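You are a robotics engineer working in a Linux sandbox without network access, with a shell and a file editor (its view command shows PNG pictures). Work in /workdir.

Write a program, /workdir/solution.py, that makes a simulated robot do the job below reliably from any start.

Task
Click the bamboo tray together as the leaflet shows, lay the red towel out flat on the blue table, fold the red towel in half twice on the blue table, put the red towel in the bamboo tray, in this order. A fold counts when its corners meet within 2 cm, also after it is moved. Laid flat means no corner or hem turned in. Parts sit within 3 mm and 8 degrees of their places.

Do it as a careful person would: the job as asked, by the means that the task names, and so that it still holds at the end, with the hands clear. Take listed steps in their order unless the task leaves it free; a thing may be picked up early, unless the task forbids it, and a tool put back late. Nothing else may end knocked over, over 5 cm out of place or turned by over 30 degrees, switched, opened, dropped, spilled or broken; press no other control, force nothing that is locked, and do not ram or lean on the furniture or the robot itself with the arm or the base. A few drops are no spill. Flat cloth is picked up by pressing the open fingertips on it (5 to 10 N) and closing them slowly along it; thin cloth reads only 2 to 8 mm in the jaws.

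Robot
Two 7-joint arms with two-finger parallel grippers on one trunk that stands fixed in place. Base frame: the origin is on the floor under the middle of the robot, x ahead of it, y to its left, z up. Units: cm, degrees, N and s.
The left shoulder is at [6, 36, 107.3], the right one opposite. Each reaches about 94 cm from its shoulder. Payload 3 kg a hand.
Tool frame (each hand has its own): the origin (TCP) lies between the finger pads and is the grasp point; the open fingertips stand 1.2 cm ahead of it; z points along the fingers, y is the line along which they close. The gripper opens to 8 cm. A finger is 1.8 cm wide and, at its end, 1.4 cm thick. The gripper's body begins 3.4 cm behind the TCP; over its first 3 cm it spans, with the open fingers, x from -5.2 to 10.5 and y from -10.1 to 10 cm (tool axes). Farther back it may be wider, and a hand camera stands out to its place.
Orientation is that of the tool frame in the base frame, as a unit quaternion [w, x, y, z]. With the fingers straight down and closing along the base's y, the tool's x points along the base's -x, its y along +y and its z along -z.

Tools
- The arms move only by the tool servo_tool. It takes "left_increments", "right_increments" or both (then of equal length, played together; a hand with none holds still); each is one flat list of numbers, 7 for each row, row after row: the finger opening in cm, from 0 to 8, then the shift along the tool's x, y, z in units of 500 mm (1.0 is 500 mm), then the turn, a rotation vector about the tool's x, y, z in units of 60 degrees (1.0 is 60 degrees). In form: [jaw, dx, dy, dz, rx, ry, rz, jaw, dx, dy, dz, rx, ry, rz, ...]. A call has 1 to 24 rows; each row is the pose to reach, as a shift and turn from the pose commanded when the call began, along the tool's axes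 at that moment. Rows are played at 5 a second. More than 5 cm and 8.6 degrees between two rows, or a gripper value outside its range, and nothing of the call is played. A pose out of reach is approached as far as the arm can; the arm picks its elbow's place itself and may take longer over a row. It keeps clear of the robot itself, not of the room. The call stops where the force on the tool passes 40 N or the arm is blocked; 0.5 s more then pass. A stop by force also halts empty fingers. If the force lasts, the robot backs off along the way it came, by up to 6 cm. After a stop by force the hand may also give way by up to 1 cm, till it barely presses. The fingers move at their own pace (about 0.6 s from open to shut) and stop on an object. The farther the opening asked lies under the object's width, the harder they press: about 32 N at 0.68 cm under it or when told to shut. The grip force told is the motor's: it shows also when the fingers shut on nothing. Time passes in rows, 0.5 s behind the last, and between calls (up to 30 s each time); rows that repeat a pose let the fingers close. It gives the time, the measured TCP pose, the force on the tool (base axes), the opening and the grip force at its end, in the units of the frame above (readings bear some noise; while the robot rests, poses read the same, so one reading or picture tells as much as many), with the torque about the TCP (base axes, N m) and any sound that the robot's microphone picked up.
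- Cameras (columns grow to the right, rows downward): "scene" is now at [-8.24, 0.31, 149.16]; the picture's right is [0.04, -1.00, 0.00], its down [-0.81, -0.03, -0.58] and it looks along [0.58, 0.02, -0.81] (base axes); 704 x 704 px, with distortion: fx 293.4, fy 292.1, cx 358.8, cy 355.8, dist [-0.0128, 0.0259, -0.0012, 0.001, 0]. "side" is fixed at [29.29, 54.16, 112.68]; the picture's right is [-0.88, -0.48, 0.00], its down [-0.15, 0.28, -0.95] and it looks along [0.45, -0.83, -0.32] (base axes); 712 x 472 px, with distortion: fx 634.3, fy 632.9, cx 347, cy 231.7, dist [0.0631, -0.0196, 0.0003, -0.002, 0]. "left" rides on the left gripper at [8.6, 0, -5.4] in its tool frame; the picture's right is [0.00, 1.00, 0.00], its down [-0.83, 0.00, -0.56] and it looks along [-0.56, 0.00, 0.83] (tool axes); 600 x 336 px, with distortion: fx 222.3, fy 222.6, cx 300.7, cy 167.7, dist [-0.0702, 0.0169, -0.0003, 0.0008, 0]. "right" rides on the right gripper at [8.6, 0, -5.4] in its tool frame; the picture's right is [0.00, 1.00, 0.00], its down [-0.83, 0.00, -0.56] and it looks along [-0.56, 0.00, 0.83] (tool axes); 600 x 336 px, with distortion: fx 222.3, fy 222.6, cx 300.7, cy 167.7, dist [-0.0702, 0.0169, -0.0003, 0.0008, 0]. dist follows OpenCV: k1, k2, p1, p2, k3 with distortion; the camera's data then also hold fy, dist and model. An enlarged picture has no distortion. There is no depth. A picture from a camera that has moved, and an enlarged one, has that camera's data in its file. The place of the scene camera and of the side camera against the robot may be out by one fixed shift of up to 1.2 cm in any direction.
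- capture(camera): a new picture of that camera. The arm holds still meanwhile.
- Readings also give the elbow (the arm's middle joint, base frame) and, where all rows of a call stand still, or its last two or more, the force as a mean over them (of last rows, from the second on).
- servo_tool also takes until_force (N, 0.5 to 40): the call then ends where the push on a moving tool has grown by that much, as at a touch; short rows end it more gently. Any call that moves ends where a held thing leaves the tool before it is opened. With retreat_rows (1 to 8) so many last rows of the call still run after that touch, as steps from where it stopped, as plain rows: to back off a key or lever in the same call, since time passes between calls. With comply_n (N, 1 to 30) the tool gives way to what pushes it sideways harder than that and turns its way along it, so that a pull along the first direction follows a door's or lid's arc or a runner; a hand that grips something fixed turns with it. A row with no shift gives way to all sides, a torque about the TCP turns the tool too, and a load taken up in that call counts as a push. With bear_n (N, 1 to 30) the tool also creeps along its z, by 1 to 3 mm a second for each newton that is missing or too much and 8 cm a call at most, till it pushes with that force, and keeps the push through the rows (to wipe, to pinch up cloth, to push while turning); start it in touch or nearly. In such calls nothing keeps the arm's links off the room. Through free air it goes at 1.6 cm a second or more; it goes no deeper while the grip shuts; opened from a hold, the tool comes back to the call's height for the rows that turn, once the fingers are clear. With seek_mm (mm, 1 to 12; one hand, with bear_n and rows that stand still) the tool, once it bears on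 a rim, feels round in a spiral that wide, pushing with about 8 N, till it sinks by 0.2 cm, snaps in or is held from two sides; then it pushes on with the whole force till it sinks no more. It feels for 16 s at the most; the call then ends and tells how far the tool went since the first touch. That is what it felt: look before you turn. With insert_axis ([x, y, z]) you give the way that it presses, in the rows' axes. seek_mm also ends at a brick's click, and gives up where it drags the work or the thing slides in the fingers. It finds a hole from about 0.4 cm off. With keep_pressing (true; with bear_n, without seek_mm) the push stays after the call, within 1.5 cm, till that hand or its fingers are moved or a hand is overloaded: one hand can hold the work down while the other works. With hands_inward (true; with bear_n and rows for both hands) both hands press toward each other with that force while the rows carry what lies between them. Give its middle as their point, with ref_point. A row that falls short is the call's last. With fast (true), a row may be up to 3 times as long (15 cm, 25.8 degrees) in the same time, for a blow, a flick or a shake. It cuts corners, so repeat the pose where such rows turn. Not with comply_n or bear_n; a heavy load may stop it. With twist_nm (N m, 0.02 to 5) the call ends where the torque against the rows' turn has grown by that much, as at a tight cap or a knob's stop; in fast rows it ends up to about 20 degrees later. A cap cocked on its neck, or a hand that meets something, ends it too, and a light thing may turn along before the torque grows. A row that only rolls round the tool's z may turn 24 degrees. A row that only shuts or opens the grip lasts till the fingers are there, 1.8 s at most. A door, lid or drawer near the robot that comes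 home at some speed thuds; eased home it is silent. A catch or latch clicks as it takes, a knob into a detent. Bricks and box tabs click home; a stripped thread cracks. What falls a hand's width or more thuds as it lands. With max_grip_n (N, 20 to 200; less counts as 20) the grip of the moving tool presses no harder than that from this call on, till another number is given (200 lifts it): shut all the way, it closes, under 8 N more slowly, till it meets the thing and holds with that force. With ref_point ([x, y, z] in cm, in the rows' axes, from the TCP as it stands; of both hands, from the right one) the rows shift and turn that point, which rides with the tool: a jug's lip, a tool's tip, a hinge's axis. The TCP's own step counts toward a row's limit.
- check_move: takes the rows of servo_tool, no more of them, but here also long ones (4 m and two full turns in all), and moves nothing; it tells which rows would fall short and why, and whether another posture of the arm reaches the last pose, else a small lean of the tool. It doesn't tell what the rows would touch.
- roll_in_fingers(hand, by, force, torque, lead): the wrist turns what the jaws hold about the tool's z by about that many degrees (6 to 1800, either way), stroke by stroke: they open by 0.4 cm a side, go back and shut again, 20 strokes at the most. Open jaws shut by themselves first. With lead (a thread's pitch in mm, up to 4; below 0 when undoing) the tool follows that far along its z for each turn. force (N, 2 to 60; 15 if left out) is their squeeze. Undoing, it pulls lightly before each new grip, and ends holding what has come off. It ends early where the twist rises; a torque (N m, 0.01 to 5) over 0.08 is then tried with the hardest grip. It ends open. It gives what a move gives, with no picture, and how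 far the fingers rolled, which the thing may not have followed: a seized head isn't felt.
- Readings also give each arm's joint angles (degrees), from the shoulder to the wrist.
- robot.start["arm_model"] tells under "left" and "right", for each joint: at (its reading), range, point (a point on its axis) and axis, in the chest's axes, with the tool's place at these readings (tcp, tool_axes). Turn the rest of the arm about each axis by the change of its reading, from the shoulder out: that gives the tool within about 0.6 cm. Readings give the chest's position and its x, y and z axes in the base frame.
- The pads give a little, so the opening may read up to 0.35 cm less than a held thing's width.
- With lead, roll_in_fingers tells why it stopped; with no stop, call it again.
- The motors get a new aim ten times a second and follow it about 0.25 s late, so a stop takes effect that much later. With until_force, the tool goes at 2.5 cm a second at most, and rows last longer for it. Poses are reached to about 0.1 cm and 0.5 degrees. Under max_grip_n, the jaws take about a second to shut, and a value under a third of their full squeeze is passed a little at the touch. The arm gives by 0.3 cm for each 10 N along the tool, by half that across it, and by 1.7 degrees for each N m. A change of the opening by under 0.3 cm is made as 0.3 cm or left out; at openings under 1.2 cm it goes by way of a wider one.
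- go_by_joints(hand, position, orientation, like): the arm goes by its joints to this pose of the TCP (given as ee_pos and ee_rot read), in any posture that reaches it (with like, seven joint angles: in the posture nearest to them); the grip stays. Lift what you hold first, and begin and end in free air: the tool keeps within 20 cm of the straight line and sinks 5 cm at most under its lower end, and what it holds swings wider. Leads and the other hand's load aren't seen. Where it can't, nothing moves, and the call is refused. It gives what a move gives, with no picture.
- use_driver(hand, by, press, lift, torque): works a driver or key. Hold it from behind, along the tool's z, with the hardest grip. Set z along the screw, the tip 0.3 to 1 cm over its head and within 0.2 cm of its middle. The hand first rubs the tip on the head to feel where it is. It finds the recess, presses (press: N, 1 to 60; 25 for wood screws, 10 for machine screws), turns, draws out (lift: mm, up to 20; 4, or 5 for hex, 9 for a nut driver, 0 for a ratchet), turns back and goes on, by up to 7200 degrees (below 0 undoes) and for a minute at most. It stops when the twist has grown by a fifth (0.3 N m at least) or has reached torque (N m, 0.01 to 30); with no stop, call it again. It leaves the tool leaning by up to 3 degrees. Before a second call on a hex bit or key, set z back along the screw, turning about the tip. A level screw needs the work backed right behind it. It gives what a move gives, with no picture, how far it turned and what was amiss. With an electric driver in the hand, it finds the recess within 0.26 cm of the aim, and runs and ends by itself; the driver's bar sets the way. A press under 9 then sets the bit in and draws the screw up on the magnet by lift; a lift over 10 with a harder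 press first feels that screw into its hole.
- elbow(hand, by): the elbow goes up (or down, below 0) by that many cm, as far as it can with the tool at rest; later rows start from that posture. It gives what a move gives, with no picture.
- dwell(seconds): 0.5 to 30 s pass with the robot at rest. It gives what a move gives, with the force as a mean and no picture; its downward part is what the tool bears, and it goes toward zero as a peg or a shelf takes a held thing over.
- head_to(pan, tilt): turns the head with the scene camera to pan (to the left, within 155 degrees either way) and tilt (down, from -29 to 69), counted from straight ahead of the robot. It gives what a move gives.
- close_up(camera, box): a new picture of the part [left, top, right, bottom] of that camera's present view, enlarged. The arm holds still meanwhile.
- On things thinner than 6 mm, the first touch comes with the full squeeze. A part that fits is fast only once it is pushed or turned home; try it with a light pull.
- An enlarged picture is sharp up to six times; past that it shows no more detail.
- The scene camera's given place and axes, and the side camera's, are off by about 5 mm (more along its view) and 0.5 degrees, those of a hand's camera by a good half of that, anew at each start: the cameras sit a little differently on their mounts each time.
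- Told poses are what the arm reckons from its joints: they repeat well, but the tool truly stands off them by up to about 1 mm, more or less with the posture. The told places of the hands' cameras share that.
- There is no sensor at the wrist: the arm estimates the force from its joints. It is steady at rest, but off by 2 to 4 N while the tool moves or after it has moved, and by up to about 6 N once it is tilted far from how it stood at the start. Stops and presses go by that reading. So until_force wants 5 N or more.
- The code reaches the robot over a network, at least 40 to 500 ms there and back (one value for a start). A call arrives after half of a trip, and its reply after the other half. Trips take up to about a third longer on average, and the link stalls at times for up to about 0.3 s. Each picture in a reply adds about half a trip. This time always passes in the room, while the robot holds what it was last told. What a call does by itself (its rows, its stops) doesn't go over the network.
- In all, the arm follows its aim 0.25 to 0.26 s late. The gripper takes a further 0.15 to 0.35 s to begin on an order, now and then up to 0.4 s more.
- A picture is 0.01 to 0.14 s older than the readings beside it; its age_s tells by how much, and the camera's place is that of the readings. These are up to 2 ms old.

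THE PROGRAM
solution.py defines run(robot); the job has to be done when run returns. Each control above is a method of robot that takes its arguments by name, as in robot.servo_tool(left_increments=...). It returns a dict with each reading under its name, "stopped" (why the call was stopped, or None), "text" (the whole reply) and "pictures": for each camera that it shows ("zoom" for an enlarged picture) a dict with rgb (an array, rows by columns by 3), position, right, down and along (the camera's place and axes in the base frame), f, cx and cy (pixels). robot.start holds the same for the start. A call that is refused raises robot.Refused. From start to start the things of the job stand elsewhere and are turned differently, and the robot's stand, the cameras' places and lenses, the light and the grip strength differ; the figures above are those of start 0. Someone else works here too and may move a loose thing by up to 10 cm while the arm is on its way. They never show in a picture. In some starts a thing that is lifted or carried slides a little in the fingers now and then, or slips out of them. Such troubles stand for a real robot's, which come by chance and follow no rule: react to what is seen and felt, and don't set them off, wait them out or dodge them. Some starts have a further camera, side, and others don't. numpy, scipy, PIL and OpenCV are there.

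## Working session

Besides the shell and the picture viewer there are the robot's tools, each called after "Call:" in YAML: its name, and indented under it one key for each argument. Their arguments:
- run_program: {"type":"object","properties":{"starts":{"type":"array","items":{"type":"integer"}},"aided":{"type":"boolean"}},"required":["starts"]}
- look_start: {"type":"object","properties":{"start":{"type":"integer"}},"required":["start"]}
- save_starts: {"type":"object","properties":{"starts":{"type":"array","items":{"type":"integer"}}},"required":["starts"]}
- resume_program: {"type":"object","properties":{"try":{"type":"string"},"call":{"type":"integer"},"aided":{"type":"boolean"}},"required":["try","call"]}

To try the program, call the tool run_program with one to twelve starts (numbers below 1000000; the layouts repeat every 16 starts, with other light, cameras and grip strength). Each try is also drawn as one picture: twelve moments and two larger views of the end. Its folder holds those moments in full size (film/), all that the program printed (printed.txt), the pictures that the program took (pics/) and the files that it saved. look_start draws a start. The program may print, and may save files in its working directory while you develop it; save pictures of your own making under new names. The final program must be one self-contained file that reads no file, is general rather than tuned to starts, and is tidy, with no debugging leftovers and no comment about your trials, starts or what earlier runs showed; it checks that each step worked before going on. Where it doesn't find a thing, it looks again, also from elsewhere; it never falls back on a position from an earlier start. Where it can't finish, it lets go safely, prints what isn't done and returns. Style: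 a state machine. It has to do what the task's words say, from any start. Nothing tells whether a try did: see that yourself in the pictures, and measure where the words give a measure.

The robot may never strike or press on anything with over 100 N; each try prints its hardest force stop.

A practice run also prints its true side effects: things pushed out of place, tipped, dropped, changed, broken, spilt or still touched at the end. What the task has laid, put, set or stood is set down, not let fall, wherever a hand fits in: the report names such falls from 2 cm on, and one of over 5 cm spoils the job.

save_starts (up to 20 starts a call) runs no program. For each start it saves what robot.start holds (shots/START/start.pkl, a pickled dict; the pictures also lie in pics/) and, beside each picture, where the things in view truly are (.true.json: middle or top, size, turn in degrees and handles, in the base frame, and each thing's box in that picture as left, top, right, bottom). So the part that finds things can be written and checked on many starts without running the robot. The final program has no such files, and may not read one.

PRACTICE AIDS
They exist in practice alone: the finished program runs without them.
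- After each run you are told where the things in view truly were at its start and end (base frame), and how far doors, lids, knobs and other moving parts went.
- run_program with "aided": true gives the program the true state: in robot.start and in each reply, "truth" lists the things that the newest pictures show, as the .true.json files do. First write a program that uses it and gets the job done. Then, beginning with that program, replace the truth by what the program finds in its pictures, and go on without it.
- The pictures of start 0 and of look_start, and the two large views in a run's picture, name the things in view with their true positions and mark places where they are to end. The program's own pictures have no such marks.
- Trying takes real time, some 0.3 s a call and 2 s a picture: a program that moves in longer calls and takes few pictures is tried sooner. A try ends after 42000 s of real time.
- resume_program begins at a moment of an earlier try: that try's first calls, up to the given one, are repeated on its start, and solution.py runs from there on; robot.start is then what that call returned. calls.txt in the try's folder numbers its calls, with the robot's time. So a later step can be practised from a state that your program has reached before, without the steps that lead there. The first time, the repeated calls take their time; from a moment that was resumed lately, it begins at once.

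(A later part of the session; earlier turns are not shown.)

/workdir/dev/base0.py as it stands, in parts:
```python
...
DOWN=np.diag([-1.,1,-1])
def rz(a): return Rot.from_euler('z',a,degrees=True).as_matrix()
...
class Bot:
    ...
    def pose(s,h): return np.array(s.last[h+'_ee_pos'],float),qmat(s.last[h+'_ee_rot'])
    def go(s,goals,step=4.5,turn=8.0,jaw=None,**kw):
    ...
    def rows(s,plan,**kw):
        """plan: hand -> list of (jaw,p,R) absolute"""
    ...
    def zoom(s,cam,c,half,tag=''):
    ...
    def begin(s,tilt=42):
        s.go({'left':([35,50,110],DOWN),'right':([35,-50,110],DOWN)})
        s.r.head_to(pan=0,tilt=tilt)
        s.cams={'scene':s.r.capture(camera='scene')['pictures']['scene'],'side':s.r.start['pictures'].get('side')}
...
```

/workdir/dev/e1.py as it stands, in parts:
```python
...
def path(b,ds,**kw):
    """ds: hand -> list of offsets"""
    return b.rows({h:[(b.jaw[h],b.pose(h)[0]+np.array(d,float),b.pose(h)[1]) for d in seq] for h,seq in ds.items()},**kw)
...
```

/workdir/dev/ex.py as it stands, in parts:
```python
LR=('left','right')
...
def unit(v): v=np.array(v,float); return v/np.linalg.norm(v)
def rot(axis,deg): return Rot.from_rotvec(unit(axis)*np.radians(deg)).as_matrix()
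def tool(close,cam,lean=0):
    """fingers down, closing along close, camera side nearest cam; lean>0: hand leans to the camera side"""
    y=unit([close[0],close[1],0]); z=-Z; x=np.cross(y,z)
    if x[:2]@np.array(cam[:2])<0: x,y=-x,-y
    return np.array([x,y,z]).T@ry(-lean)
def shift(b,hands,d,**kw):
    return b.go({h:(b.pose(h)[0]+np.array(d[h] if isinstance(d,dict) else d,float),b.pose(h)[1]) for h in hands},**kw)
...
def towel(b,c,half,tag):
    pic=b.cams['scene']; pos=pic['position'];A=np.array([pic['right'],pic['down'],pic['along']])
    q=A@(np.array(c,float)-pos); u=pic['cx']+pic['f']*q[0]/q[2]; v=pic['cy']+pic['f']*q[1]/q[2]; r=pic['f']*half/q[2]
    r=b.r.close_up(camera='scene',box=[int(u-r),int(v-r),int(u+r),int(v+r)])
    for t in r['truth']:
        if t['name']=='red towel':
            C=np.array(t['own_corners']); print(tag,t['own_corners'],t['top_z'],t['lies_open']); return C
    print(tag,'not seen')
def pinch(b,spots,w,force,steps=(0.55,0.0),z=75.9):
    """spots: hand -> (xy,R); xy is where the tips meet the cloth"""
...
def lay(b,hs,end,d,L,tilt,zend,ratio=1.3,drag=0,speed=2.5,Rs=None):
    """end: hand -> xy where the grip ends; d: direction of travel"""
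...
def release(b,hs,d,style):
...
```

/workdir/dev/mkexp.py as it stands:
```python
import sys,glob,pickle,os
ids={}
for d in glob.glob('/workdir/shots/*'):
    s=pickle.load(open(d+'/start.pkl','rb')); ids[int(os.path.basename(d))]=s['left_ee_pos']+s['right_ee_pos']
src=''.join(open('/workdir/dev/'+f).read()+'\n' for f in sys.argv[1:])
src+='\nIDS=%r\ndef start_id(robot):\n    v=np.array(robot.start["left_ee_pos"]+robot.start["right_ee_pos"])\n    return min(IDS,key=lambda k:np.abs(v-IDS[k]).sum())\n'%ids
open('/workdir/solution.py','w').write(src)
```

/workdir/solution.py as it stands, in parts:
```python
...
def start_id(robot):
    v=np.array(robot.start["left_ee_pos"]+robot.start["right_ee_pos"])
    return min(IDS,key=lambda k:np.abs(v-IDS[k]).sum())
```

View /workdir/dev/m.png

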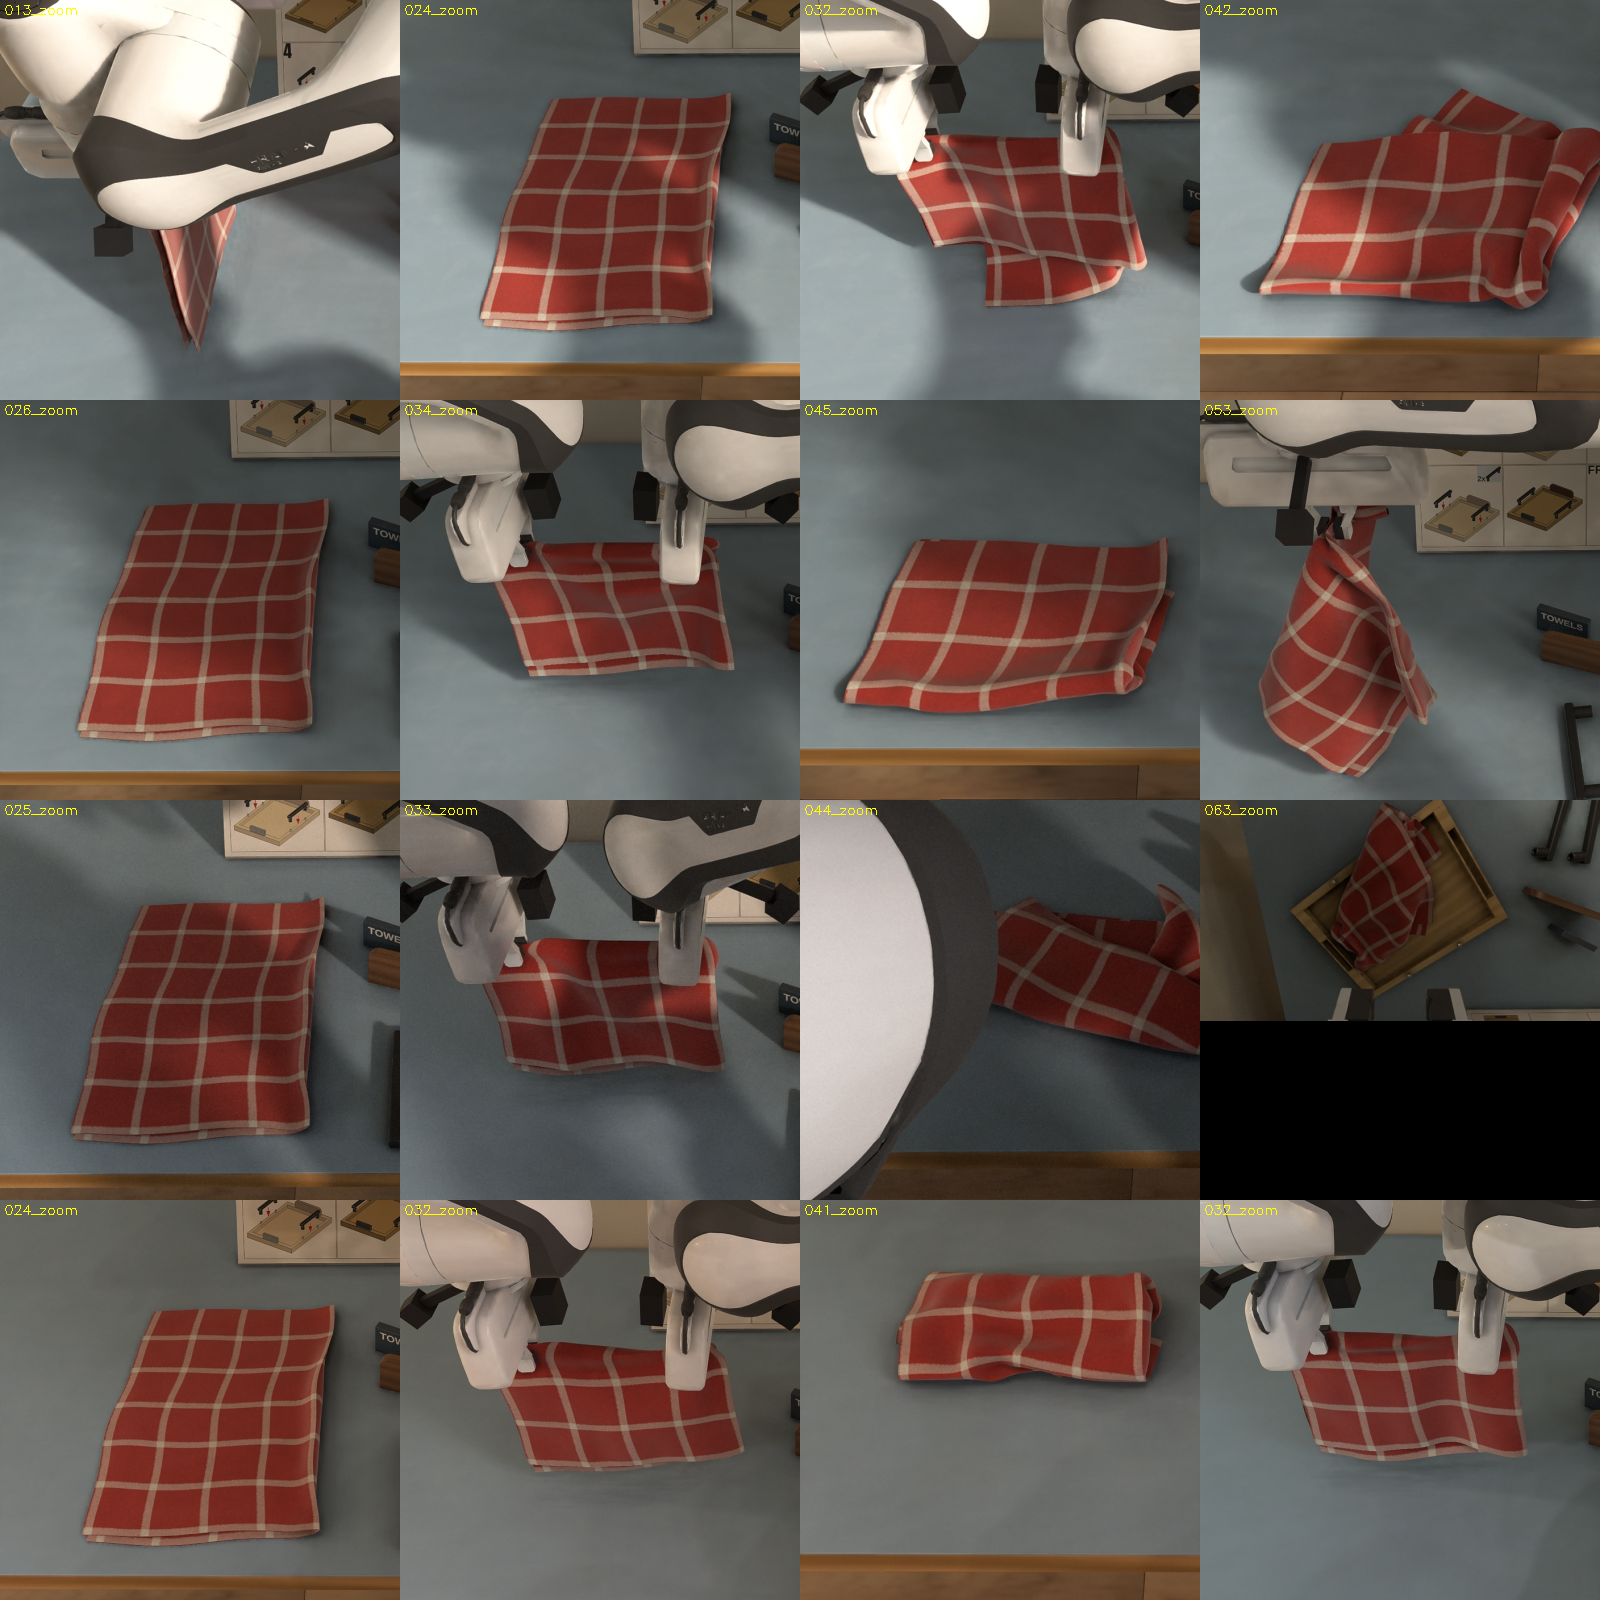

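```bash
cd /workdir; cat > dev/kin.py <<'E'
import numpy as np,pickle
from scipy.spatial.transform import Rotation as Rot
class Arm:
    def __init__(s,m,chest):
        s.at=np.radians(m['at']); s.lim=np.radians(m['range']); s.P=np.array(m['point'])+chest; s.A=np.array(m['axis']); s.A/=np.linalg.norm(s.A,axis=1)[:,None]
        s.tcp=np.array(m['tcp'])+chest; s.R=np.array(m['tool_axes']).T
    def fk(s,q):
        R=np.eye(3);t=np.zeros(3);P=[];A=[]
        for i in range(7):
            P.append(R@s.P[i]+t);A.append(R@s.A[i])
            Ri=Rot.from_rotvec(s.A[i]*(q[i]-s.at[i])).as_matrix()
            t=R@(s.P[i]-Ri@s.P[i])+t;R=R@Ri
        return R@s.tcp+t,R@s.R,np.array(P),np.array(A)
    def ik(s,p,R,q,it=60,center=0.0):
        q=q.copy()
        for k in range(it):
            pc,Rc,P,A=s.fk(q)
            e=np.r_[(p-pc)/30,Rot.from_matrix(R@Rc.T).as_rotvec()]
            if np.abs(e).max()<1e-3 and (center==0 or k>it//2): return q,True
            J=np.vstack([np.cross(A,pc-P).T/30,A.T])
            Ji=J.T@np.linalg.inv(J@J.T+1e-3*np.eye(6))
            dq=Ji@e
            if center:
                u=(q-s.lim.mean(1))/(np.ptp(s.lim,axis=1)/2); dq+=(np.eye(7)-Ji@J)@(-center*u**5)
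            dq*=min(1,0.4/np.abs(dq).max())
            q=np.clip(q+dq,s.lim[:,0],s.lim[:,1])
        return q,np.abs(e).max()<3e-3
    def margin(s,q): return np.degrees(np.minimum(q-s.lim[:,0],s.lim[:,1]-q).min())
def arms(i=0):
    st=pickle.load(open(f'/workdir/shots/{i}/start.pkl','rb'))
    return {h:Arm(st['arm_model'][h],np.array(st['chest position'])) for h in('left','right')}
E
cat > /tmp/t.py <<'E'
import sys; sys.path.insert(0,'/workdir/dev')
from kin import *
exec(open('/workdir/dev/base0.py').read()); exec(open('/workdir/dev/ex.py').read())
np.set_printoptions(precision=0,suppress=True,linewidth=200)
A=arms(); rng=np.random.default_rng(0)
for h,sg in(('left',1),('right',-1)):
  for x0 in(31.5,46.5):
   for cam in (1,-1):
    for yaw in (0,30):
      R=rz(-sg*yaw)@rot([0,1,0],-85)@tool([1,0],[0,sg*cam]); p=np.array([x0-1.5,5+sg*11,74.3])
      sols=[]
      for k in range(12):
        q,ok=A[h].ik(p,R,rng.uniform(*A[h].lim.T)*0.7,center=0.3)
        if ok and not any(np.abs(q-s).max()<0.3 for s in sols): sols.append(q)
      sols.sort(key=lambda q:-A[h].margin(q))
      print(h,x0,'cam out' if cam>0 else 'cam in',yaw,[(np.degrees(q),A[h].fk(q)[2][3]) for q in sols if abs(q[0])<2][:2])
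E
python3 /tmp/t.py | sed 's/array//g'
```

```text
left 31.5 cam out 0 [(([  27.,   59.,   33.,  157., -125.,  125.,   96.]), ([ 31.,  18., 118.])), (([  65.,   47.,   10.,  154., -106.,   98.,  107.]), ([ 17.,   9., 123.]))]
left 31.5 cam out 30 [(([  59.,   53.,    4.,  165., -144.,  118.,  108.]), ([ 21.,  10., 120.]))]
left 31.5 cam in 0 [(([  57.,   48.,   16.,  154., -109.,  104.,  -74.]), ([ 20.,  11., 122.])), (([ -37.,   97.,   23.,  158.,  133.,  131., -157.]), ([32., 52., 96.]))]
left 31.5 cam in 30 [(([ -53.,   79.,   21.,  160.,  117.,   87., -150.]), ([ 28.,  60., 106.])), (([ 107.,   58.,  -16.,  161., -118.,   89.,  -51.]), ([ -1.,   6., 117.]))]
left 46.5 cam out 0 [(([  39.,   45.,    6.,  147., -136.,   97.,   95.]), ([ 27.,  18., 124.])), (([  64.,   46.,  -11.,  146., -126.,   85.,  104.]), ([ 20.,  11., 123.]))]
left 46.5 cam out 30 [(([-56.,  75.,  40., 147., 132.,  70.,  39.]), ([ 29.,  60., 110.])), (([  66.,   51.,  -23.,  153., -161.,  100.,  114.]), ([ 21.,  10., 121.]))]
left 46.5 cam in 0 [(([ -48.,   89.,   39.,  149.,  147.,  107., -153.]), ([ 31.,  56., 101.]))]
left 46.5 cam in 30 [(([ -48.,   69.,   37.,  148.,  136.,   76., -136.]), ([ 31.,  56., 113.])), (([  99.,   69.,  -36.,  150., -141.,   84.,  -43.]), ([  6.,   4., 112.]))]
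right 31.5 cam out 0 [(([-30., -75., 132., 145., -59.,  31.,  87.]), ([-19., -15., 110.])), (([ 93.,  45.,  -9., 142., -94.,  79.,  98.]), ([  6.,  -8., 124.]))]
right 31.5 cam out 30 [(([  60.,   46.,   10.,  156., -141.,  107.,   98.]), ([ 19., -11., 123.]))]
right 31.5 cam in 0 [(([  73.,   45.,    8.,  143., -101.,   92.,  -84.]), ([ 13.,  -9., 124.])), (([  43.,   53.,   31.,  144., -114.,  112.,  -89.]), ([ 25., -13., 121.]))]
right 31.5 cam in 30 [(([ -31.,  -75.,  138.,  149., -108.,   46.,  -49.]), ([-19., -15., 110.])), (([  89.,   47.,   -9.,  154., -128.,   92.,  -70.]), ([  8.,  -7., 123.]))]
right 46.5 cam out 0 [(([  33.,   49.,   20.,  137., -133.,   99.,   83.]), ([ 29., -18., 122.])), (([-62., -73., 130., 132., -96.,  38., 106.]), ([ -4.,  -5., 111.]))]
right 46.5 cam out 30 [(([-39.,  80.,  44., 142., 144.,  79.,  35.]), ([ 35., -52., 107.])), (([  61.,   46.,  -12.,  144., -158.,   91.,  102.]), ([ 21., -12., 123.]))]
right 46.5 cam in 0 [(([-54., -83., 125., 132., -90.,  27., -73.]), ([ -7.,  -6., 106.]))]
right 46.5 cam in 30 [(([ -59.,  -80.,  134.,  139., -132.,   57.,  -39.]), ([ -5.,  -5., 107.])), (([ -35.,   77.,   43.,  143.,  147.,   81., -142.]), ([ 35., -50., 109.]))]
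```

```bash
cd /workdir; cat >> dev/ex.py <<'E'
import builtins
def print(*a):
    with open('log.txt','a') as f: builtins.print(*a,file=f)
def pinch2(b,spots,w,force,step=0.3,z=76.0,keep=None,**kw):
    """spots: hand -> (xy,R). keep: hand -> unit vector along which the tool moves by half of the closing"""
    P={}
    for h,(xy,R) in spots.items():
        tip=np.array([*xy[:2],z-1.2]); low=tip-R[:,2]*1.2
        low[2]+=0.7*abs(R[2,0])+w/2*abs(R[2,1]); P[h]=low
    b.go({h:(P[h]+6*Z,R) for h,(xy,R) in spots.items()},jaw={h:w for h in spots})
    b.go({h:(P[h],R) for h,(xy,R) in spots.items()})
    t=b.last['t']
    b.rows({h:[(w,*b.pose(h))]*3 for h in spots},bear_n=force)
    z0=[b.pose(h)[0][2] for h in spots]
    ws=list(np.arange(w-step,1.25,-step))+[0]
    plan={}
    for h in spots:
        p,R=b.pose(h); k=keep[h] if keep else np.zeros(3)
        plan[h]=[(float(v),p+k*(w-v)/2-Z*(w-v)/2*abs(R[2,1]),R) for v in ws]
    b.rows(plan,bear_n=force,**kw)
    print('  pinch',round(b.last['t']-t,1),z0,[(h,b.last[h+'_ee_pos'][2],b.last[h+'_gripper_width'],b.last[h+'_finger_force']) for h in spots])
def fold1(b,endy=7):
    C=towel(b,[63,25,74],33,'flat')
    near=(C[0]+C[3])/2; far=(C[1]+C[2])/2; u=unit(far-near); n=np.cross(Z,u)
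    Rl=tool(n,-u,8); Rr=tool(n,-u,15)
    b.go({'left':(far+Z*25-u*8,Rl)}); b.go({'right':([40,0,100],Rr)})
    pinch(b,{'left':(far-u*2.5,Rl),'right':(near+u*2.5,Rr)},4.5,8)
    shift(b,LR,Z*26,step=3)
    sep=b.pose('left')[0]-b.pose('right')[0]
    lay(b,LR,{'right':[47,endy],'left':np.array([47,endy])+sep[:2]},[0,-1],25,12,75.9,ratio=1.15,drag=2,speed=3)
    release(b,LR,[0,-1],'wipe')
    b.go({'right':([40,-25,105],DOWN)}); b.go({'left':([45,48,105],DOWN)})
    C=towel(b,[63,20,74],24,'fold1'); print('GAP1',(C[0]-C[3]).round(1),(C[1]-C[2]).round(1))
    return C
E
cat > dev/e3.py <<'E'
# name: (mode, w, force, step, tilt, inset, keep, kw)
K={'A':('par',6,7,0.3,0,2.5,0,{}),'B':('par',6,13,0.3,0,2.5,0,{}),'C':('par',6,16,2.5,0,2.5,0,{}),'D':('par',7.5,4,0.3,0,2.5,0,{}),
   'E':('perp',5,7,0.5,2.5,0.5,1,{}),'F':('perp',5,7,0.5,5,1.0,1,{}),'G':('perp',5,7,0.5,10,1.0,0,{}),'H':('perp',6,8,0.3,0,4.5,0,{}),
   'I':('par',6,8,0.3,0,0.3,0,{}),'J':('perp',4,7,0.5,4,0.8,0,{}),'L':('par',7.9,8,0.3,0,1.5,0,{}),'M':('par',6,8,6,0,1.5,0,{'max_grip_n':20})}
V={2:'AEI',18:'BFJ',34:'CGL',50:'DHM',66:'EIA',82:'FJB',98:'GLC',114:'HMD',130:'IAE',146:'JBF',162:'LCG',178:'MDH'}
def run(robot):
    b=Bot(robot); i=start_id(robot); print('start',i,V[i]); b.begin()
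    C=fold1(b)
    for key,fr in zip(V[i],(0.17,0.83,0.5)):
        mode,w,force,step,tilt,inset,keep,kw=K[key]
        e=(C[0]+C[3])/2*(1-fr)+(C[1]+C[2])/2*fr
        xy=e-[0,inset,0]
        R=tool([1,0],[0,-1]) if mode=='par' else rot([-1,0,0],tilt)@tool([0,1],[-1,0])
        pinch2(b,{'left':(xy,R)},w,force,step,keep={'left':np.array([0,-1.,0])*keep},**kw)
        shift(b,['left'],[0,-2,9],step=3)
        C2=towel(b,[xy[0],xy[1]-3,78],13,'  up')
        d=np.linalg.norm(C2-C,axis=1).round(1)
        print('RESULT',key,fr,'w',b.last['left_gripper_width'],b.last['left_finger_force'],'moved low/top near',d[0],d[3],'far',d[1],d[2])
        b.zoom('left',[xy[0],xy[1],80],12)
        shift(b,['left'],[0,2,-8.8],step=3)
        b.rows({'left':[(j,*b.pose('left')) for j in (b.jaw['left'],w/2,w)]},bear_n=4,max_grip_n=200)
        shift(b,['left'],[0,0,12])
        C=towel(b,[63,20,74],24,'  after')
E
python3 dev/mkexp.py base0.py ex.py e3.py
```

```text
(no output)
```

Call:
run_program:
  starts: [2,18,34,50,66,82,98,114,130,146,162,178]
  aided: true

```text
start 2: the program ran to its end; ended at 125 s after 52 calls; force stops 0; side effects: none; picture: runs/008_start2/film.png
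truly, at the start (base frame, cm): bamboo tray middle [66.9, -37.5, 75.7], turned 35.0 degrees; back board middle [64.8, -7.1, 76.6], turned -109.0 degrees; name block middle [71.9, -3.6, 76.2], turned -118.0 degrees; black side rail middle [50.4, -4.5, 74.8], turned 86.0 degrees; black side rail middle [49.9, -11.4, 74.8], turned 86.0 degrees; red towel middle [63.8, 24.8, 74.1], its own corners [[45.8, -0.7, 74.1], [81.2, -0.6, 74.1], [81.4, 49.2, 74.1], [45.9, 49.3, 74.1]], 100% lying open; blue table top [76.5, 0.0, 74.0], turned -90.0 degrees; bamboo tray top [66.9, -37.5, 74.6], turned 35.0 degrees; leaflet middle [100.6, -0.8, 87.3], turned -90.0 degrees
truly, at the end (base frame, cm): bamboo tray middle [66.9, -37.5, 75.7], turned 35.0 degrees; back board middle [64.8, -7.1, 76.6], turned -109.0 degrees; name block middle [71.7, -3.3, 76.2], turned -111.0 degrees; black side rail middle [50.4, -4.5, 74.8], turned 86.0 degrees; black side rail middle [49.9, -11.4, 74.8], turned 86.0 degrees; red towel middle [50.9, 22.6, 75.3], its own corners [[43.3, 27.6, 74.3], [51.2, 12.5, 74.1], [51.2, 39.2, 74.2], [46.7, 28.0, 78.9]], 27% lying open; blue table top [76.5, 0.0, 74.0], turned -90.0 degrees; bamboo tray top [66.9, -37.5, 74.6], turned 35.0 degrees

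start 18: the program ran to its end; ended at 95 s after 52 calls; force stops 1, the hardest at 56 N; side effects: none; picture: runs/008_start18/film.png
truly, at the start (base frame, cm): bamboo tray middle [66.9, -37.5, 75.7], turned 35.0 degrees; back board middle [64.8, -7.1, 76.6], turned -109.0 degrees; name block middle [71.9, -3.6, 76.2], turned -118.0 degrees; black side rail middle [50.4, -4.5, 74.8], turned 86.0 degrees; black side rail middle [49.9, -11.4, 74.8], turned 86.0 degrees; red towel middle [63.8, 24.7, 74.1], its own corners [[45.8, -0.7, 74.1], [81.2, -0.6, 74.1], [81.4, 49.2, 74.1], [45.9, 49.3, 74.1]], 100% lying open; blue table top [76.5, 0.0, 74.0], turned -90.0 degrees; bamboo tray top [66.9, -37.5, 74.6], turned 35.0 degrees
truly, at the end (base frame, cm): bamboo tray middle [66.9, -37.5, 75.7], turned 35.0 degrees; back board middle [64.8, -7.1, 76.6], turned -109.0 degrees; name block middle [71.9, -3.6, 76.1], turned -117.0 degrees; black side rail middle [50.4, -4.5, 74.8], turned 86.0 degrees; black side rail middle [49.9, -11.4, 74.8], turned 86.0 degrees; red towel middle [63.0, 18.6, 74.4], its own corners [[44.8, 30.8, 74.1], [79.6, 29.5, 74.1], [75.7, 29.2, 74.8], [57.0, 30.0, 74.1]], 48% lying open; blue table top [76.5, 0.0, 74.0], turned -90.0 degrees; bamboo tray top [66.9, -37.5, 74.6], turned 35.0 degrees

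start 34: the program ran to its end; ended at 93 s after 52 calls; force stops 2, the hardest at 58 N; side effects: none; picture: runs/008_start34/film.png
truly, at the start (base frame, cm): bamboo tray middle [66.9, -37.5, 75.7], turned 35.0 degrees; back board middle [64.8, -7.1, 76.6], turned -109.0 degrees; name block middle [71.9, -3.6, 76.2], turned -118.0 degrees; black side rail middle [50.4, -4.5, 74.8], turned 86.0 degrees; black side rail middle [49.9, -11.4, 74.8], turned 86.0 degrees; red towel middle [63.8, 24.7, 74.1], its own corners [[45.8, -0.7, 74.1], [81.2, -0.6, 74.1], [81.4, 49.2, 74.1], [45.9, 49.3, 74.1]], 100% lying open; blue table top [76.5, 0.0, 74.0], turned -90.0 degrees; bamboo tray top [66.9, -37.5, 74.6], turned 35.0 degrees
truly, at the end (base frame, cm): bamboo tray middle [66.9, -37.5, 75.7], turned 35.0 degrees; back board middle [64.8, -7.1, 76.6], turned -109.0 degrees; name block middle [71.9, -3.6, 76.1], turned -117.0 degrees; black side rail middle [50.4, -4.5, 74.8], turned 86.0 degrees; black side rail middle [49.9, -11.4, 74.8], turned 86.0 degrees; red towel middle [59.8, 22.5, 74.7], its own corners [[46.5, 33.8, 74.1], [70.2, 35.3, 74.1], [65.9, 37.5, 74.1], [46.5, 33.4, 74.3]], 44% lying open; blue table top [76.5, 0.0, 74.0], turned -90.0 degrees; bamboo tray top [66.9, -37.5, 74.6], turned 35.0 degrees

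start 50: the program ran to its end; ended at 108 s after 52 calls; force stops 2, the hardest at 103 N; side effects: none; picture: runs/008_start50/film.png
truly, at the start (base frame, cm): bamboo tray middle [66.9, -37.5, 75.7], turned 35.0 degrees; back board middle [64.8, -7.1, 76.6], turned -109.0 degrees; name block middle [71.9, -3.6, 76.2], turned -118.0 degrees; black side rail middle [50.4, -4.5, 74.8], turned 86.0 degrees; black side rail middle [49.9, -11.4, 74.8], turned 86.0 degrees; red towel middle [63.8, 24.8, 74.1], its own corners [[45.8, -0.7, 74.1], [81.2, -0.6, 74.1], [81.4, 49.2, 74.1], [45.9, 49.3, 74.1]], 100% lying open; blue table top [76.5, 0.0, 74.0], turned -90.0 degrees; bamboo tray top [66.9, -37.5, 74.6], turned 35.0 degrees
truly, at the end (base frame, cm): bamboo tray middle [66.9, -37.5, 75.7], turned 35.0 degrees; back board middle [64.8, -7.1, 76.6], turned -109.0 degrees; name block middle [71.8, -3.4, 76.1], turned -115.0 degrees; black side rail middle [50.4, -4.5, 74.8], turned 86.0 degrees; black side rail middle [49.9, -11.4, 74.8], turned 86.0 degrees; red towel middle [61.0, 22.3, 74.7], its own corners [[46.1, 32.3, 74.1], [71.2, 36.4, 74.1], [69.0, 35.0, 74.3], [46.8, 31.8, 74.3]], 43% lying open; blue table top [76.5, 0.0, 74.0], turned -90.0 degrees; bamboo tray top [66.9, -37.5, 74.6], turned 35.0 degrees

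start 66: the program ran to its end; ended at 86 s after 52 calls; force stops 0; side effects: none; picture: runs/008_start66/film.png
truly, at the start (base frame, cm): bamboo tray middle [66.9, -37.5, 75.7], turned 35.0 degrees; back board middle [64.8, -7.1, 76.6], turned -109.0 degrees; name block middle [71.9, -3.6, 76.2], turned -118.0 degrees; black side rail middle [50.4, -4.5, 74.8], turned 86.0 degrees; black side rail middle [49.9, -11.4, 74.8], turned 86.0 degrees; red towel middle [63.8, 24.8, 74.1], its own corners [[45.8, -0.7, 74.1], [81.2, -0.6, 74.1], [81.4, 49.2, 74.1], [45.9, 49.3, 74.1]], 100% lying open; blue table top [76.5, 0.0, 74.0], turned -90.0 degrees; bamboo tray top [66.9, -37.5, 74.6], turned 35.0 degrees
truly, at the end (base frame, cm): bamboo tray middle [66.9, -37.5, 75.7], turned 35.0 degrees; back board middle [64.8, -7.1, 76.6], turned -109.0 degrees; name block middle [71.8, -3.4, 76.1], turned -115.0 degrees; black side rail middle [50.4, -4.5, 74.8], turned 86.0 degrees; black side rail middle [49.9, -11.4, 74.8], turned 86.0 degrees; red towel middle [66.1, 20.2, 74.5], its own corners [[52.7, 35.4, 74.1], [82.7, 28.9, 74.1], [80.5, 30.8, 74.6], [57.1, 33.9, 74.3]], 47% lying open; blue table top [76.5, 0.0, 74.0], turned -90.0 degrees; bamboo tray top [66.9, -37.5, 74.6], turned 35.0 degrees

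start 82: the program ran to its end; ended at 113 s after 52 calls; force stops 1, the hardest at 50 N; side effects: none; picture: runs/008_start82/film.png
truly, at the start (base frame, cm): bamboo tray middle [66.9, -37.5, 75.7], turned 35.0 degrees; back board middle [64.8, -7.1, 76.6], turned -109.0 degrees; name block middle [71.9, -3.6, 76.2], turned -118.0 degrees; black side rail middle [50.4, -4.5, 74.8], turned 86.0 degrees; black side rail middle [49.9, -11.4, 74.8], turned 86.0 degrees; red towel middle [63.8, 24.7, 74.1], its own corners [[45.8, -0.7, 74.1], [81.2, -0.6, 74.1], [81.4, 49.2, 74.1], [45.9, 49.3, 74.1]], 100% lying open; blue table top [76.5, 0.0, 74.0], turned -90.0 degrees; bamboo tray top [66.9, -37.5, 74.6], turned 35.0 degrees
truly, at the end (base frame, cm): bamboo tray middle [66.9, -37.5, 75.7], turned 35.0 degrees; back board middle [64.8, -7.1, 76.6], turned -109.0 degrees; name block middle [71.9, -3.5, 76.1], turned -117.0 degrees; black side rail middle [50.4, -4.5, 74.8], turned 86.0 degrees; black side rail middle [49.9, -11.4, 74.8], turned 86.0 degrees; red towel middle [60.7, 20.9, 74.4], its own corners [[42.5, 31.0, 74.1], [76.1, 33.7, 74.1], [71.4, 35.9, 74.1], [50.1, 33.0, 74.1]], 50% lying open; blue table top [76.5, 0.0, 74.0], turned -90.0 degrees; bamboo tray top [66.9, -37.5, 74.6], turned 35.0 degrees

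start 98: the program ran to its end; ended at 91 s after 52 calls; force stops 0; side effects: none; picture: runs/008_start98/film.png
truly, at the start (base frame, cm): bamboo tray middle [66.9, -37.5, 75.7], turned 35.0 degrees; back board middle [64.8, -7.1, 76.6], turned -109.0 degrees; name block middle [71.9, -3.6, 76.2], turned -118.0 degrees; black side rail middle [50.4, -4.5, 74.8], turned 86.0 degrees; black side rail middle [49.9, -11.4, 74.8], turned 86.0 degrees; red towel middle [63.8, 24.8, 74.1], its own corners [[45.8, -0.7, 74.1], [81.2, -0.6, 74.1], [81.4, 49.2, 74.1], [45.9, 49.3, 74.1]], 100% lying open; blue table top [76.5, 0.0, 74.0], turned -90.0 degrees; bamboo tray top [66.9, -37.5, 74.6], turned 35.0 degrees
truly, at the end (base frame, cm): bamboo tray middle [66.9, -37.5, 75.7], turned 35.0 degrees; back board middle [64.8, -7.1, 76.6], turned -109.0 degrees; name block middle [71.8, -3.4, 76.1], turned -115.0 degrees; black side rail middle [50.4, -4.5, 74.8], turned 86.0 degrees; black side rail middle [49.9, -11.4, 74.8], turned 86.0 degrees; red towel middle [65.9, 22.0, 74.7], its own corners [[57.5, 37.7, 74.1], [79.4, 32.0, 74.1], [77.5, 33.2, 74.1], [61.4, 37.0, 74.1]], 42% lying open; blue table top [76.5, 0.0, 74.0], turned -90.0 degrees; bamboo tray top [66.9, -37.5, 74.6], turned 35.0 degrees

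start 114: the program ran to its end; ended at 103 s after 52 calls; force stops 1, the hardest at 58 N; side effects: none; picture: runs/008_start114/film.png
truly, at the start (base frame, cm): bamboo tray middle [66.9, -37.5, 75.7], turned 35.0 degrees; back board middle [64.8, -7.1, 76.6], turned -109.0 degrees; name block middle [71.9, -3.6, 76.2], turned -118.0 degrees; black side rail middle [50.4, -4.5, 74.8], turned 86.0 degrees; black side rail middle [49.9, -11.4, 74.8], turned 86.0 degrees; red towel middle [63.8, 24.8, 74.1], its own corners [[45.8, -0.7, 74.1], [81.2, -0.6, 74.1], [81.4, 49.2, 74.1], [45.9, 49.3, 74.1]], 100% lying open; blue table top [76.5, 0.0, 74.0], turned -90.0 degrees; bamboo tray top [66.9, -37.5, 74.6], turned 35.0 degrees; leaflet middle [100.6, -0.8, 87.3], turned -90.0 degrees
truly, at the end (base frame, cm): bamboo tray middle [66.9, -37.5, 75.7], turned 35.0 degrees; back board middle [64.8, -7.1, 76.6], turned -109.0 degrees; name block middle [71.9, -3.5, 76.1], turned -117.0 degrees; black side rail middle [50.4, -4.5, 74.8], turned 86.0 degrees; black side rail middle [49.9, -11.4, 74.8], turned 86.0 degrees; red towel middle [65.1, 22.9, 74.7], its own corners [[58.4, 37.3, 74.1], [79.6, 32.9, 74.1], [78.2, 33.3, 74.3], [59.9, 35.8, 74.3]], 41% lying open; blue table top [76.5, 0.0, 74.0], turned -90.0 degrees; bamboo tray top [66.9, -37.5, 74.6], turned 35.0 degrees

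start 130: the program ran to its end; ended at 113 s after 52 calls; force stops 0; side effects: none; picture: runs/008_start130/film.png
truly, at the start (base frame, cm): bamboo tray middle [66.9, -37.5, 75.7], turned 35.0 degrees; back board middle [64.8, -7.1, 76.6], turned -109.0 degrees; name block middle [71.9, -3.6, 76.2], turned -118.0 degrees; black side rail middle [50.4, -4.5, 74.8], turned 86.0 degrees; black side rail middle [49.9, -11.4, 74.8], turned 86.0 degrees; red towel middle [63.8, 24.8, 74.1], its own corners [[45.8, -0.7, 74.1], [81.2, -0.6, 74.1], [81.4, 49.2, 74.1], [45.9, 49.3, 74.1]], 100% lying open; blue table top [76.5, 0.0, 74.0], turned -90.0 degrees; bamboo tray top [66.9, -37.5, 74.6], turned 35.0 degrees
truly, at the end (base frame, cm): bamboo tray middle [66.9, -37.5, 75.7], turned 35.0 degrees; back board middle [64.8, -7.1, 76.6], turned -109.0 degrees; name block middle [68.7, -2.0, 76.1], turned -71.0 degrees; black side rail middle [50.4, -4.5, 74.8], turned 86.0 degrees; black side rail middle [49.9, -11.4, 74.8], turned 86.0 degrees; red towel middle [49.4, 22.3, 75.3], its own corners [[39.1, 24.3, 69.0], [56.2, 16.7, 74.1], [47.9, 39.8, 74.1], [41.8, 26.2, 74.5]], 29% lying open; blue table top [76.5, 0.0, 74.0], turned -90.0 degrees; bamboo tray top [66.9, -37.5, 74.6], turned 35.0 degrees

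start 146: the program ran to its end; ended at 101 s after 52 calls; force stops 1, the hardest at 77 N; side effects: none; picture: runs/008_start146/film.png
truly, at the start (base frame, cm): bamboo tray middle [66.9, -37.5, 75.7], turned 35.0 degrees; back board middle [64.8, -7.1, 76.6], turned -109.0 degrees; name block middle [71.9, -3.6, 76.2], turned -118.0 degrees; black side rail middle [50.4, -4.5, 74.8], turned 86.0 degrees; black side rail middle [49.9, -11.4, 74.8], turned 86.0 degrees; red towel middle [63.8, 24.7, 74.1], its own corners [[45.8, -0.7, 74.1], [81.2, -0.6, 74.1], [81.4, 49.2, 74.1], [45.9, 49.3, 74.1]], 100% lying open; blue table top [76.5, 0.0, 74.0], turned -90.0 degrees; bamboo tray top [66.9, -37.5, 74.6], turned 35.0 degrees
truly, at the end (base frame, cm): bamboo tray middle [66.9, -37.5, 75.7], turned 35.0 degrees; back board middle [64.8, -7.1, 76.6], turned -109.0 degrees; name block middle [71.0, -3.0, 76.1], turned -105.0 degrees; black side rail middle [50.4, -4.5, 74.8], turned 86.0 degrees; black side rail middle [49.9, -11.4, 74.8], turned 86.0 degrees; red towel middle [64.8, 21.4, 74.4], its own corners [[49.7, 35.9, 74.1], [84.0, 28.1, 74.1], [77.9, 32.0, 74.1], [55.5, 36.7, 74.1]], 49% lying open; blue table top [76.5, 0.0, 74.0], turned -90.0 degrees; bamboo tray top [66.9, -37.5, 74.6], turned 35.0 degrees

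start 162: the program ran to its end; ended at 88 s after 52 calls; force stops 0; side effects: none; picture: runs/008_start162/film.png
truly, at the start (base frame, cm): bamboo tray middle [66.9, -37.5, 75.7], turned 35.0 degrees; back board middle [64.8, -7.1, 76.6], turned -109.0 degrees; name block middle [71.9, -3.6, 76.2], turned -118.0 degrees; black side rail middle [50.4, -4.5, 74.8], turned 86.0 degrees; black side rail middle [49.9, -11.4, 74.8], turned 86.0 degrees; red towel middle [63.8, 24.8, 74.1], its own corners [[45.8, -0.7, 74.1], [81.2, -0.6, 74.1], [81.4, 49.2, 74.1], [45.9, 49.3, 74.1]], 100% lying open; blue table top [76.5, 0.0, 74.0], turned -90.0 degrees; bamboo tray top [66.9, -37.5, 74.6], turned 35.0 degrees
truly, at the end (base frame, cm): bamboo tray middle [66.9, -37.5, 75.7], turned 35.0 degrees; back board middle [64.8, -7.1, 76.6], turned -109.0 degrees; name block middle [71.9, -3.5, 76.1], turned -117.0 degrees; black side rail middle [50.4, -4.5, 74.8], turned 86.0 degrees; black side rail middle [49.9, -11.4, 74.8], turned 86.0 degrees; red towel middle [62.0, 20.7, 74.5], its own corners [[45.3, 30.9, 74.1], [79.2, 31.4, 74.1], [76.0, 34.0, 74.8], [49.9, 33.4, 74.2]], 48% lying open; blue table top [76.5, 0.0, 74.0], turned -90.0 degrees; bamboo tray top [66.9, -37.5, 74.6], turned 35.0 degrees

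start 178: the program ran to its end; ended at 108 s after 52 calls; force stops 0; side effects: none; picture: runs/008_start178/film.png
truly, at the start (base frame, cm): bamboo tray middle [66.9, -37.5, 75.7], turned 35.0 degrees; back board middle [64.8, -7.1, 76.6], turned -109.0 degrees; name block middle [71.9, -3.6, 76.2], turned -118.0 degrees; black side rail middle [50.4, -4.5, 74.8], turned 86.0 degrees; black side rail middle [49.9, -11.4, 74.8], turned 86.0 degrees; red towel middle [63.8, 24.7, 74.1], its own corners [[45.8, -0.7, 74.1], [81.2, -0.6, 74.1], [81.4, 49.2, 74.1], [45.9, 49.3, 74.1]], 100% lying open; blue table top [76.5, 0.0, 74.0], turned -90.0 degrees; bamboo tray top [66.9, -37.5, 74.6], turned 35.0 degrees
truly, at the end (base frame, cm): bamboo tray middle [66.9, -37.5, 75.7], turned 35.0 degrees; back board middle [64.8, -7.1, 76.6], turned -109.0 degrees; name block middle [71.7, -3.5, 76.1], turned -115.0 degrees; black side rail middle [50.4, -4.5, 74.8], turned 86.0 degrees; black side rail middle [49.9, -11.4, 74.8], turned 86.0 degrees; red towel middle [65.2, 22.2, 74.9], its own corners [[57.6, 34.9, 74.1], [74.6, 30.3, 74.1], [76.7, 35.3, 74.1], [60.2, 30.7, 74.3]], 40% lying open; blue table top [76.5, 0.0, 74.0], turned -90.0 degrees; bamboo tray top [66.9, -37.5, 74.6], turned 35.0 degrees
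```

```bash
cd /workdir; ls runs | tail -1; R=$(ls runs | tail -1 | cut -d_ -f1); ls runs/${R}_start2; grep RESULT -r runs/${R}_* --include=log.txt | sed 's/.*start\([0-9]*\).*RESULT/\1/' | sort -k2,2
```

```text
008_start98
calls.txt
film
film.png
log.txt
pics
printed.txt
solution.py
130 A 0.83 w 0.59 4.2 moved low/top near 4.5 5.9 far 9.0 7.9
2 A 0.17 w 0.74 12.5 moved low/top near 7.4 10.1 far 0.4 10.4
66 A 0.5 w 0.23 32.7 moved low/top near 0.9 7.8 far 0.2 1.8
146 B 0.83 w 0.0 16.9 moved low/top near 2.5 2.1 far 0.3 1.1
18 B 0.17 w 0.0 27.0 moved low/top near 0.1 0.1 far 0.1 0.1
82 B 0.5 w 0.21 33.5 moved low/top near 1.7 7.4 far 1.8 7.0
162 C 0.83 w 1.15 28.8 moved low/top near 1.5 2.1 far 0.2 7.9
34 C 0.17 w 0.36 25.6 moved low/top near 8.7 8.1 far 4.8 7.4
98 C 0.5 w 0.44 33.5 moved low/top near 9.7 10.3 far 4.7 6.6
114 D 0.5 w 0.42 41.1 moved low/top near 12.5 12.7 far 1.6 1.8
178 D 0.83 w 0.37 39.0 moved low/top near 6.7 6.1 far 8.5 9.9
50 D 0.17 w 1.21 21.8 moved low/top near 1.9 8.0 far 3.4 8.1
130 E 0.5 w 0.34 38.2 moved low/top near 2.7 8.9 far 0.8 3.4
2 E 0.83 w 0.2 37.3 moved low/top near 2.2 2.9 far 1.9 6.4
66 E 0.17 w 0.23 32.7 moved low/top near 0.6 8.6 far 0.4 4.0
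146 F 0.5 w 0.22 31.8 moved low/top near 0.5 5.9 far 0.1 3.1
18 F 0.83 w 0.2 34.8 moved low/top near 0.4 5.4 far 1.6 7.8
82 F 0.17 w 0.23 32.9 moved low/top near 0.7 9.7 far 0.5 4.3
162 G 0.5 w 0.97 30.3 moved low/top near 0.1 3.9 far 0.4 2.1
34 G 0.83 w 0.0 24.1 moved low/top near 0.0 0.0 far 0.3 0.3
98 G 0.17 w 0.0 25.4 moved low/top near 0.1 0.5 far 0.0 0.1
114 H 0.17 w 0.0 27.7 moved low/top near 0.7 2.8 far 0.3 0.4
178 H 0.5 w 0.67 25.3 moved low/top near 8.6 9.4 far 2.9 6.2
50 H 0.83 w 0.0 14.4 moved low/top near 0.4 0.3 far 0.0 4.7
130 I 0.17 w 0.58 4.1 moved low/top near 7.9 11.3 far 2.8 4.3
2 I 0.5 w 0.7 29.8 moved low/top near 7.3 8.1 far 0.5 5.3
66 I 0.83 w 1.22 31.4 moved low/top near 2.5 3.8 far 2.0 8.5
146 J 0.17 w 0.26 8.6 moved low/top near 0.7 8.3 far 0.3 3.4
18 J 0.5 w 0.2 35.0 moved low/top near 0.7 9.8 far 0.5 1.0
82 J 0.83 w 0.21 32.6 moved low/top near 0.4 1.6 far 1.0 12.0
162 L 0.17 w 0.39 33.2 moved low/top near 8.1 8.7 far 4.9 7.9
34 L 0.5 w 0.34 31.1 moved low/top near 4.3 5.3 far 10.0 13.3
98 L 0.83 w 1.27 31.5 moved low/top near 3.5 6.4 far 0.5 7.8
114 M 0.83 w 0.38 20.4 moved low/top near 6.8 6.4 far 6.9 7.4
178 M 0.17 w 0.26 20.4 moved low/top near 0.1 7.9 far 1.0 5.9
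50 M 0.5 w 0.39 23.0 moved low/top near 7.1 7.5 far 9.8 9.0
```

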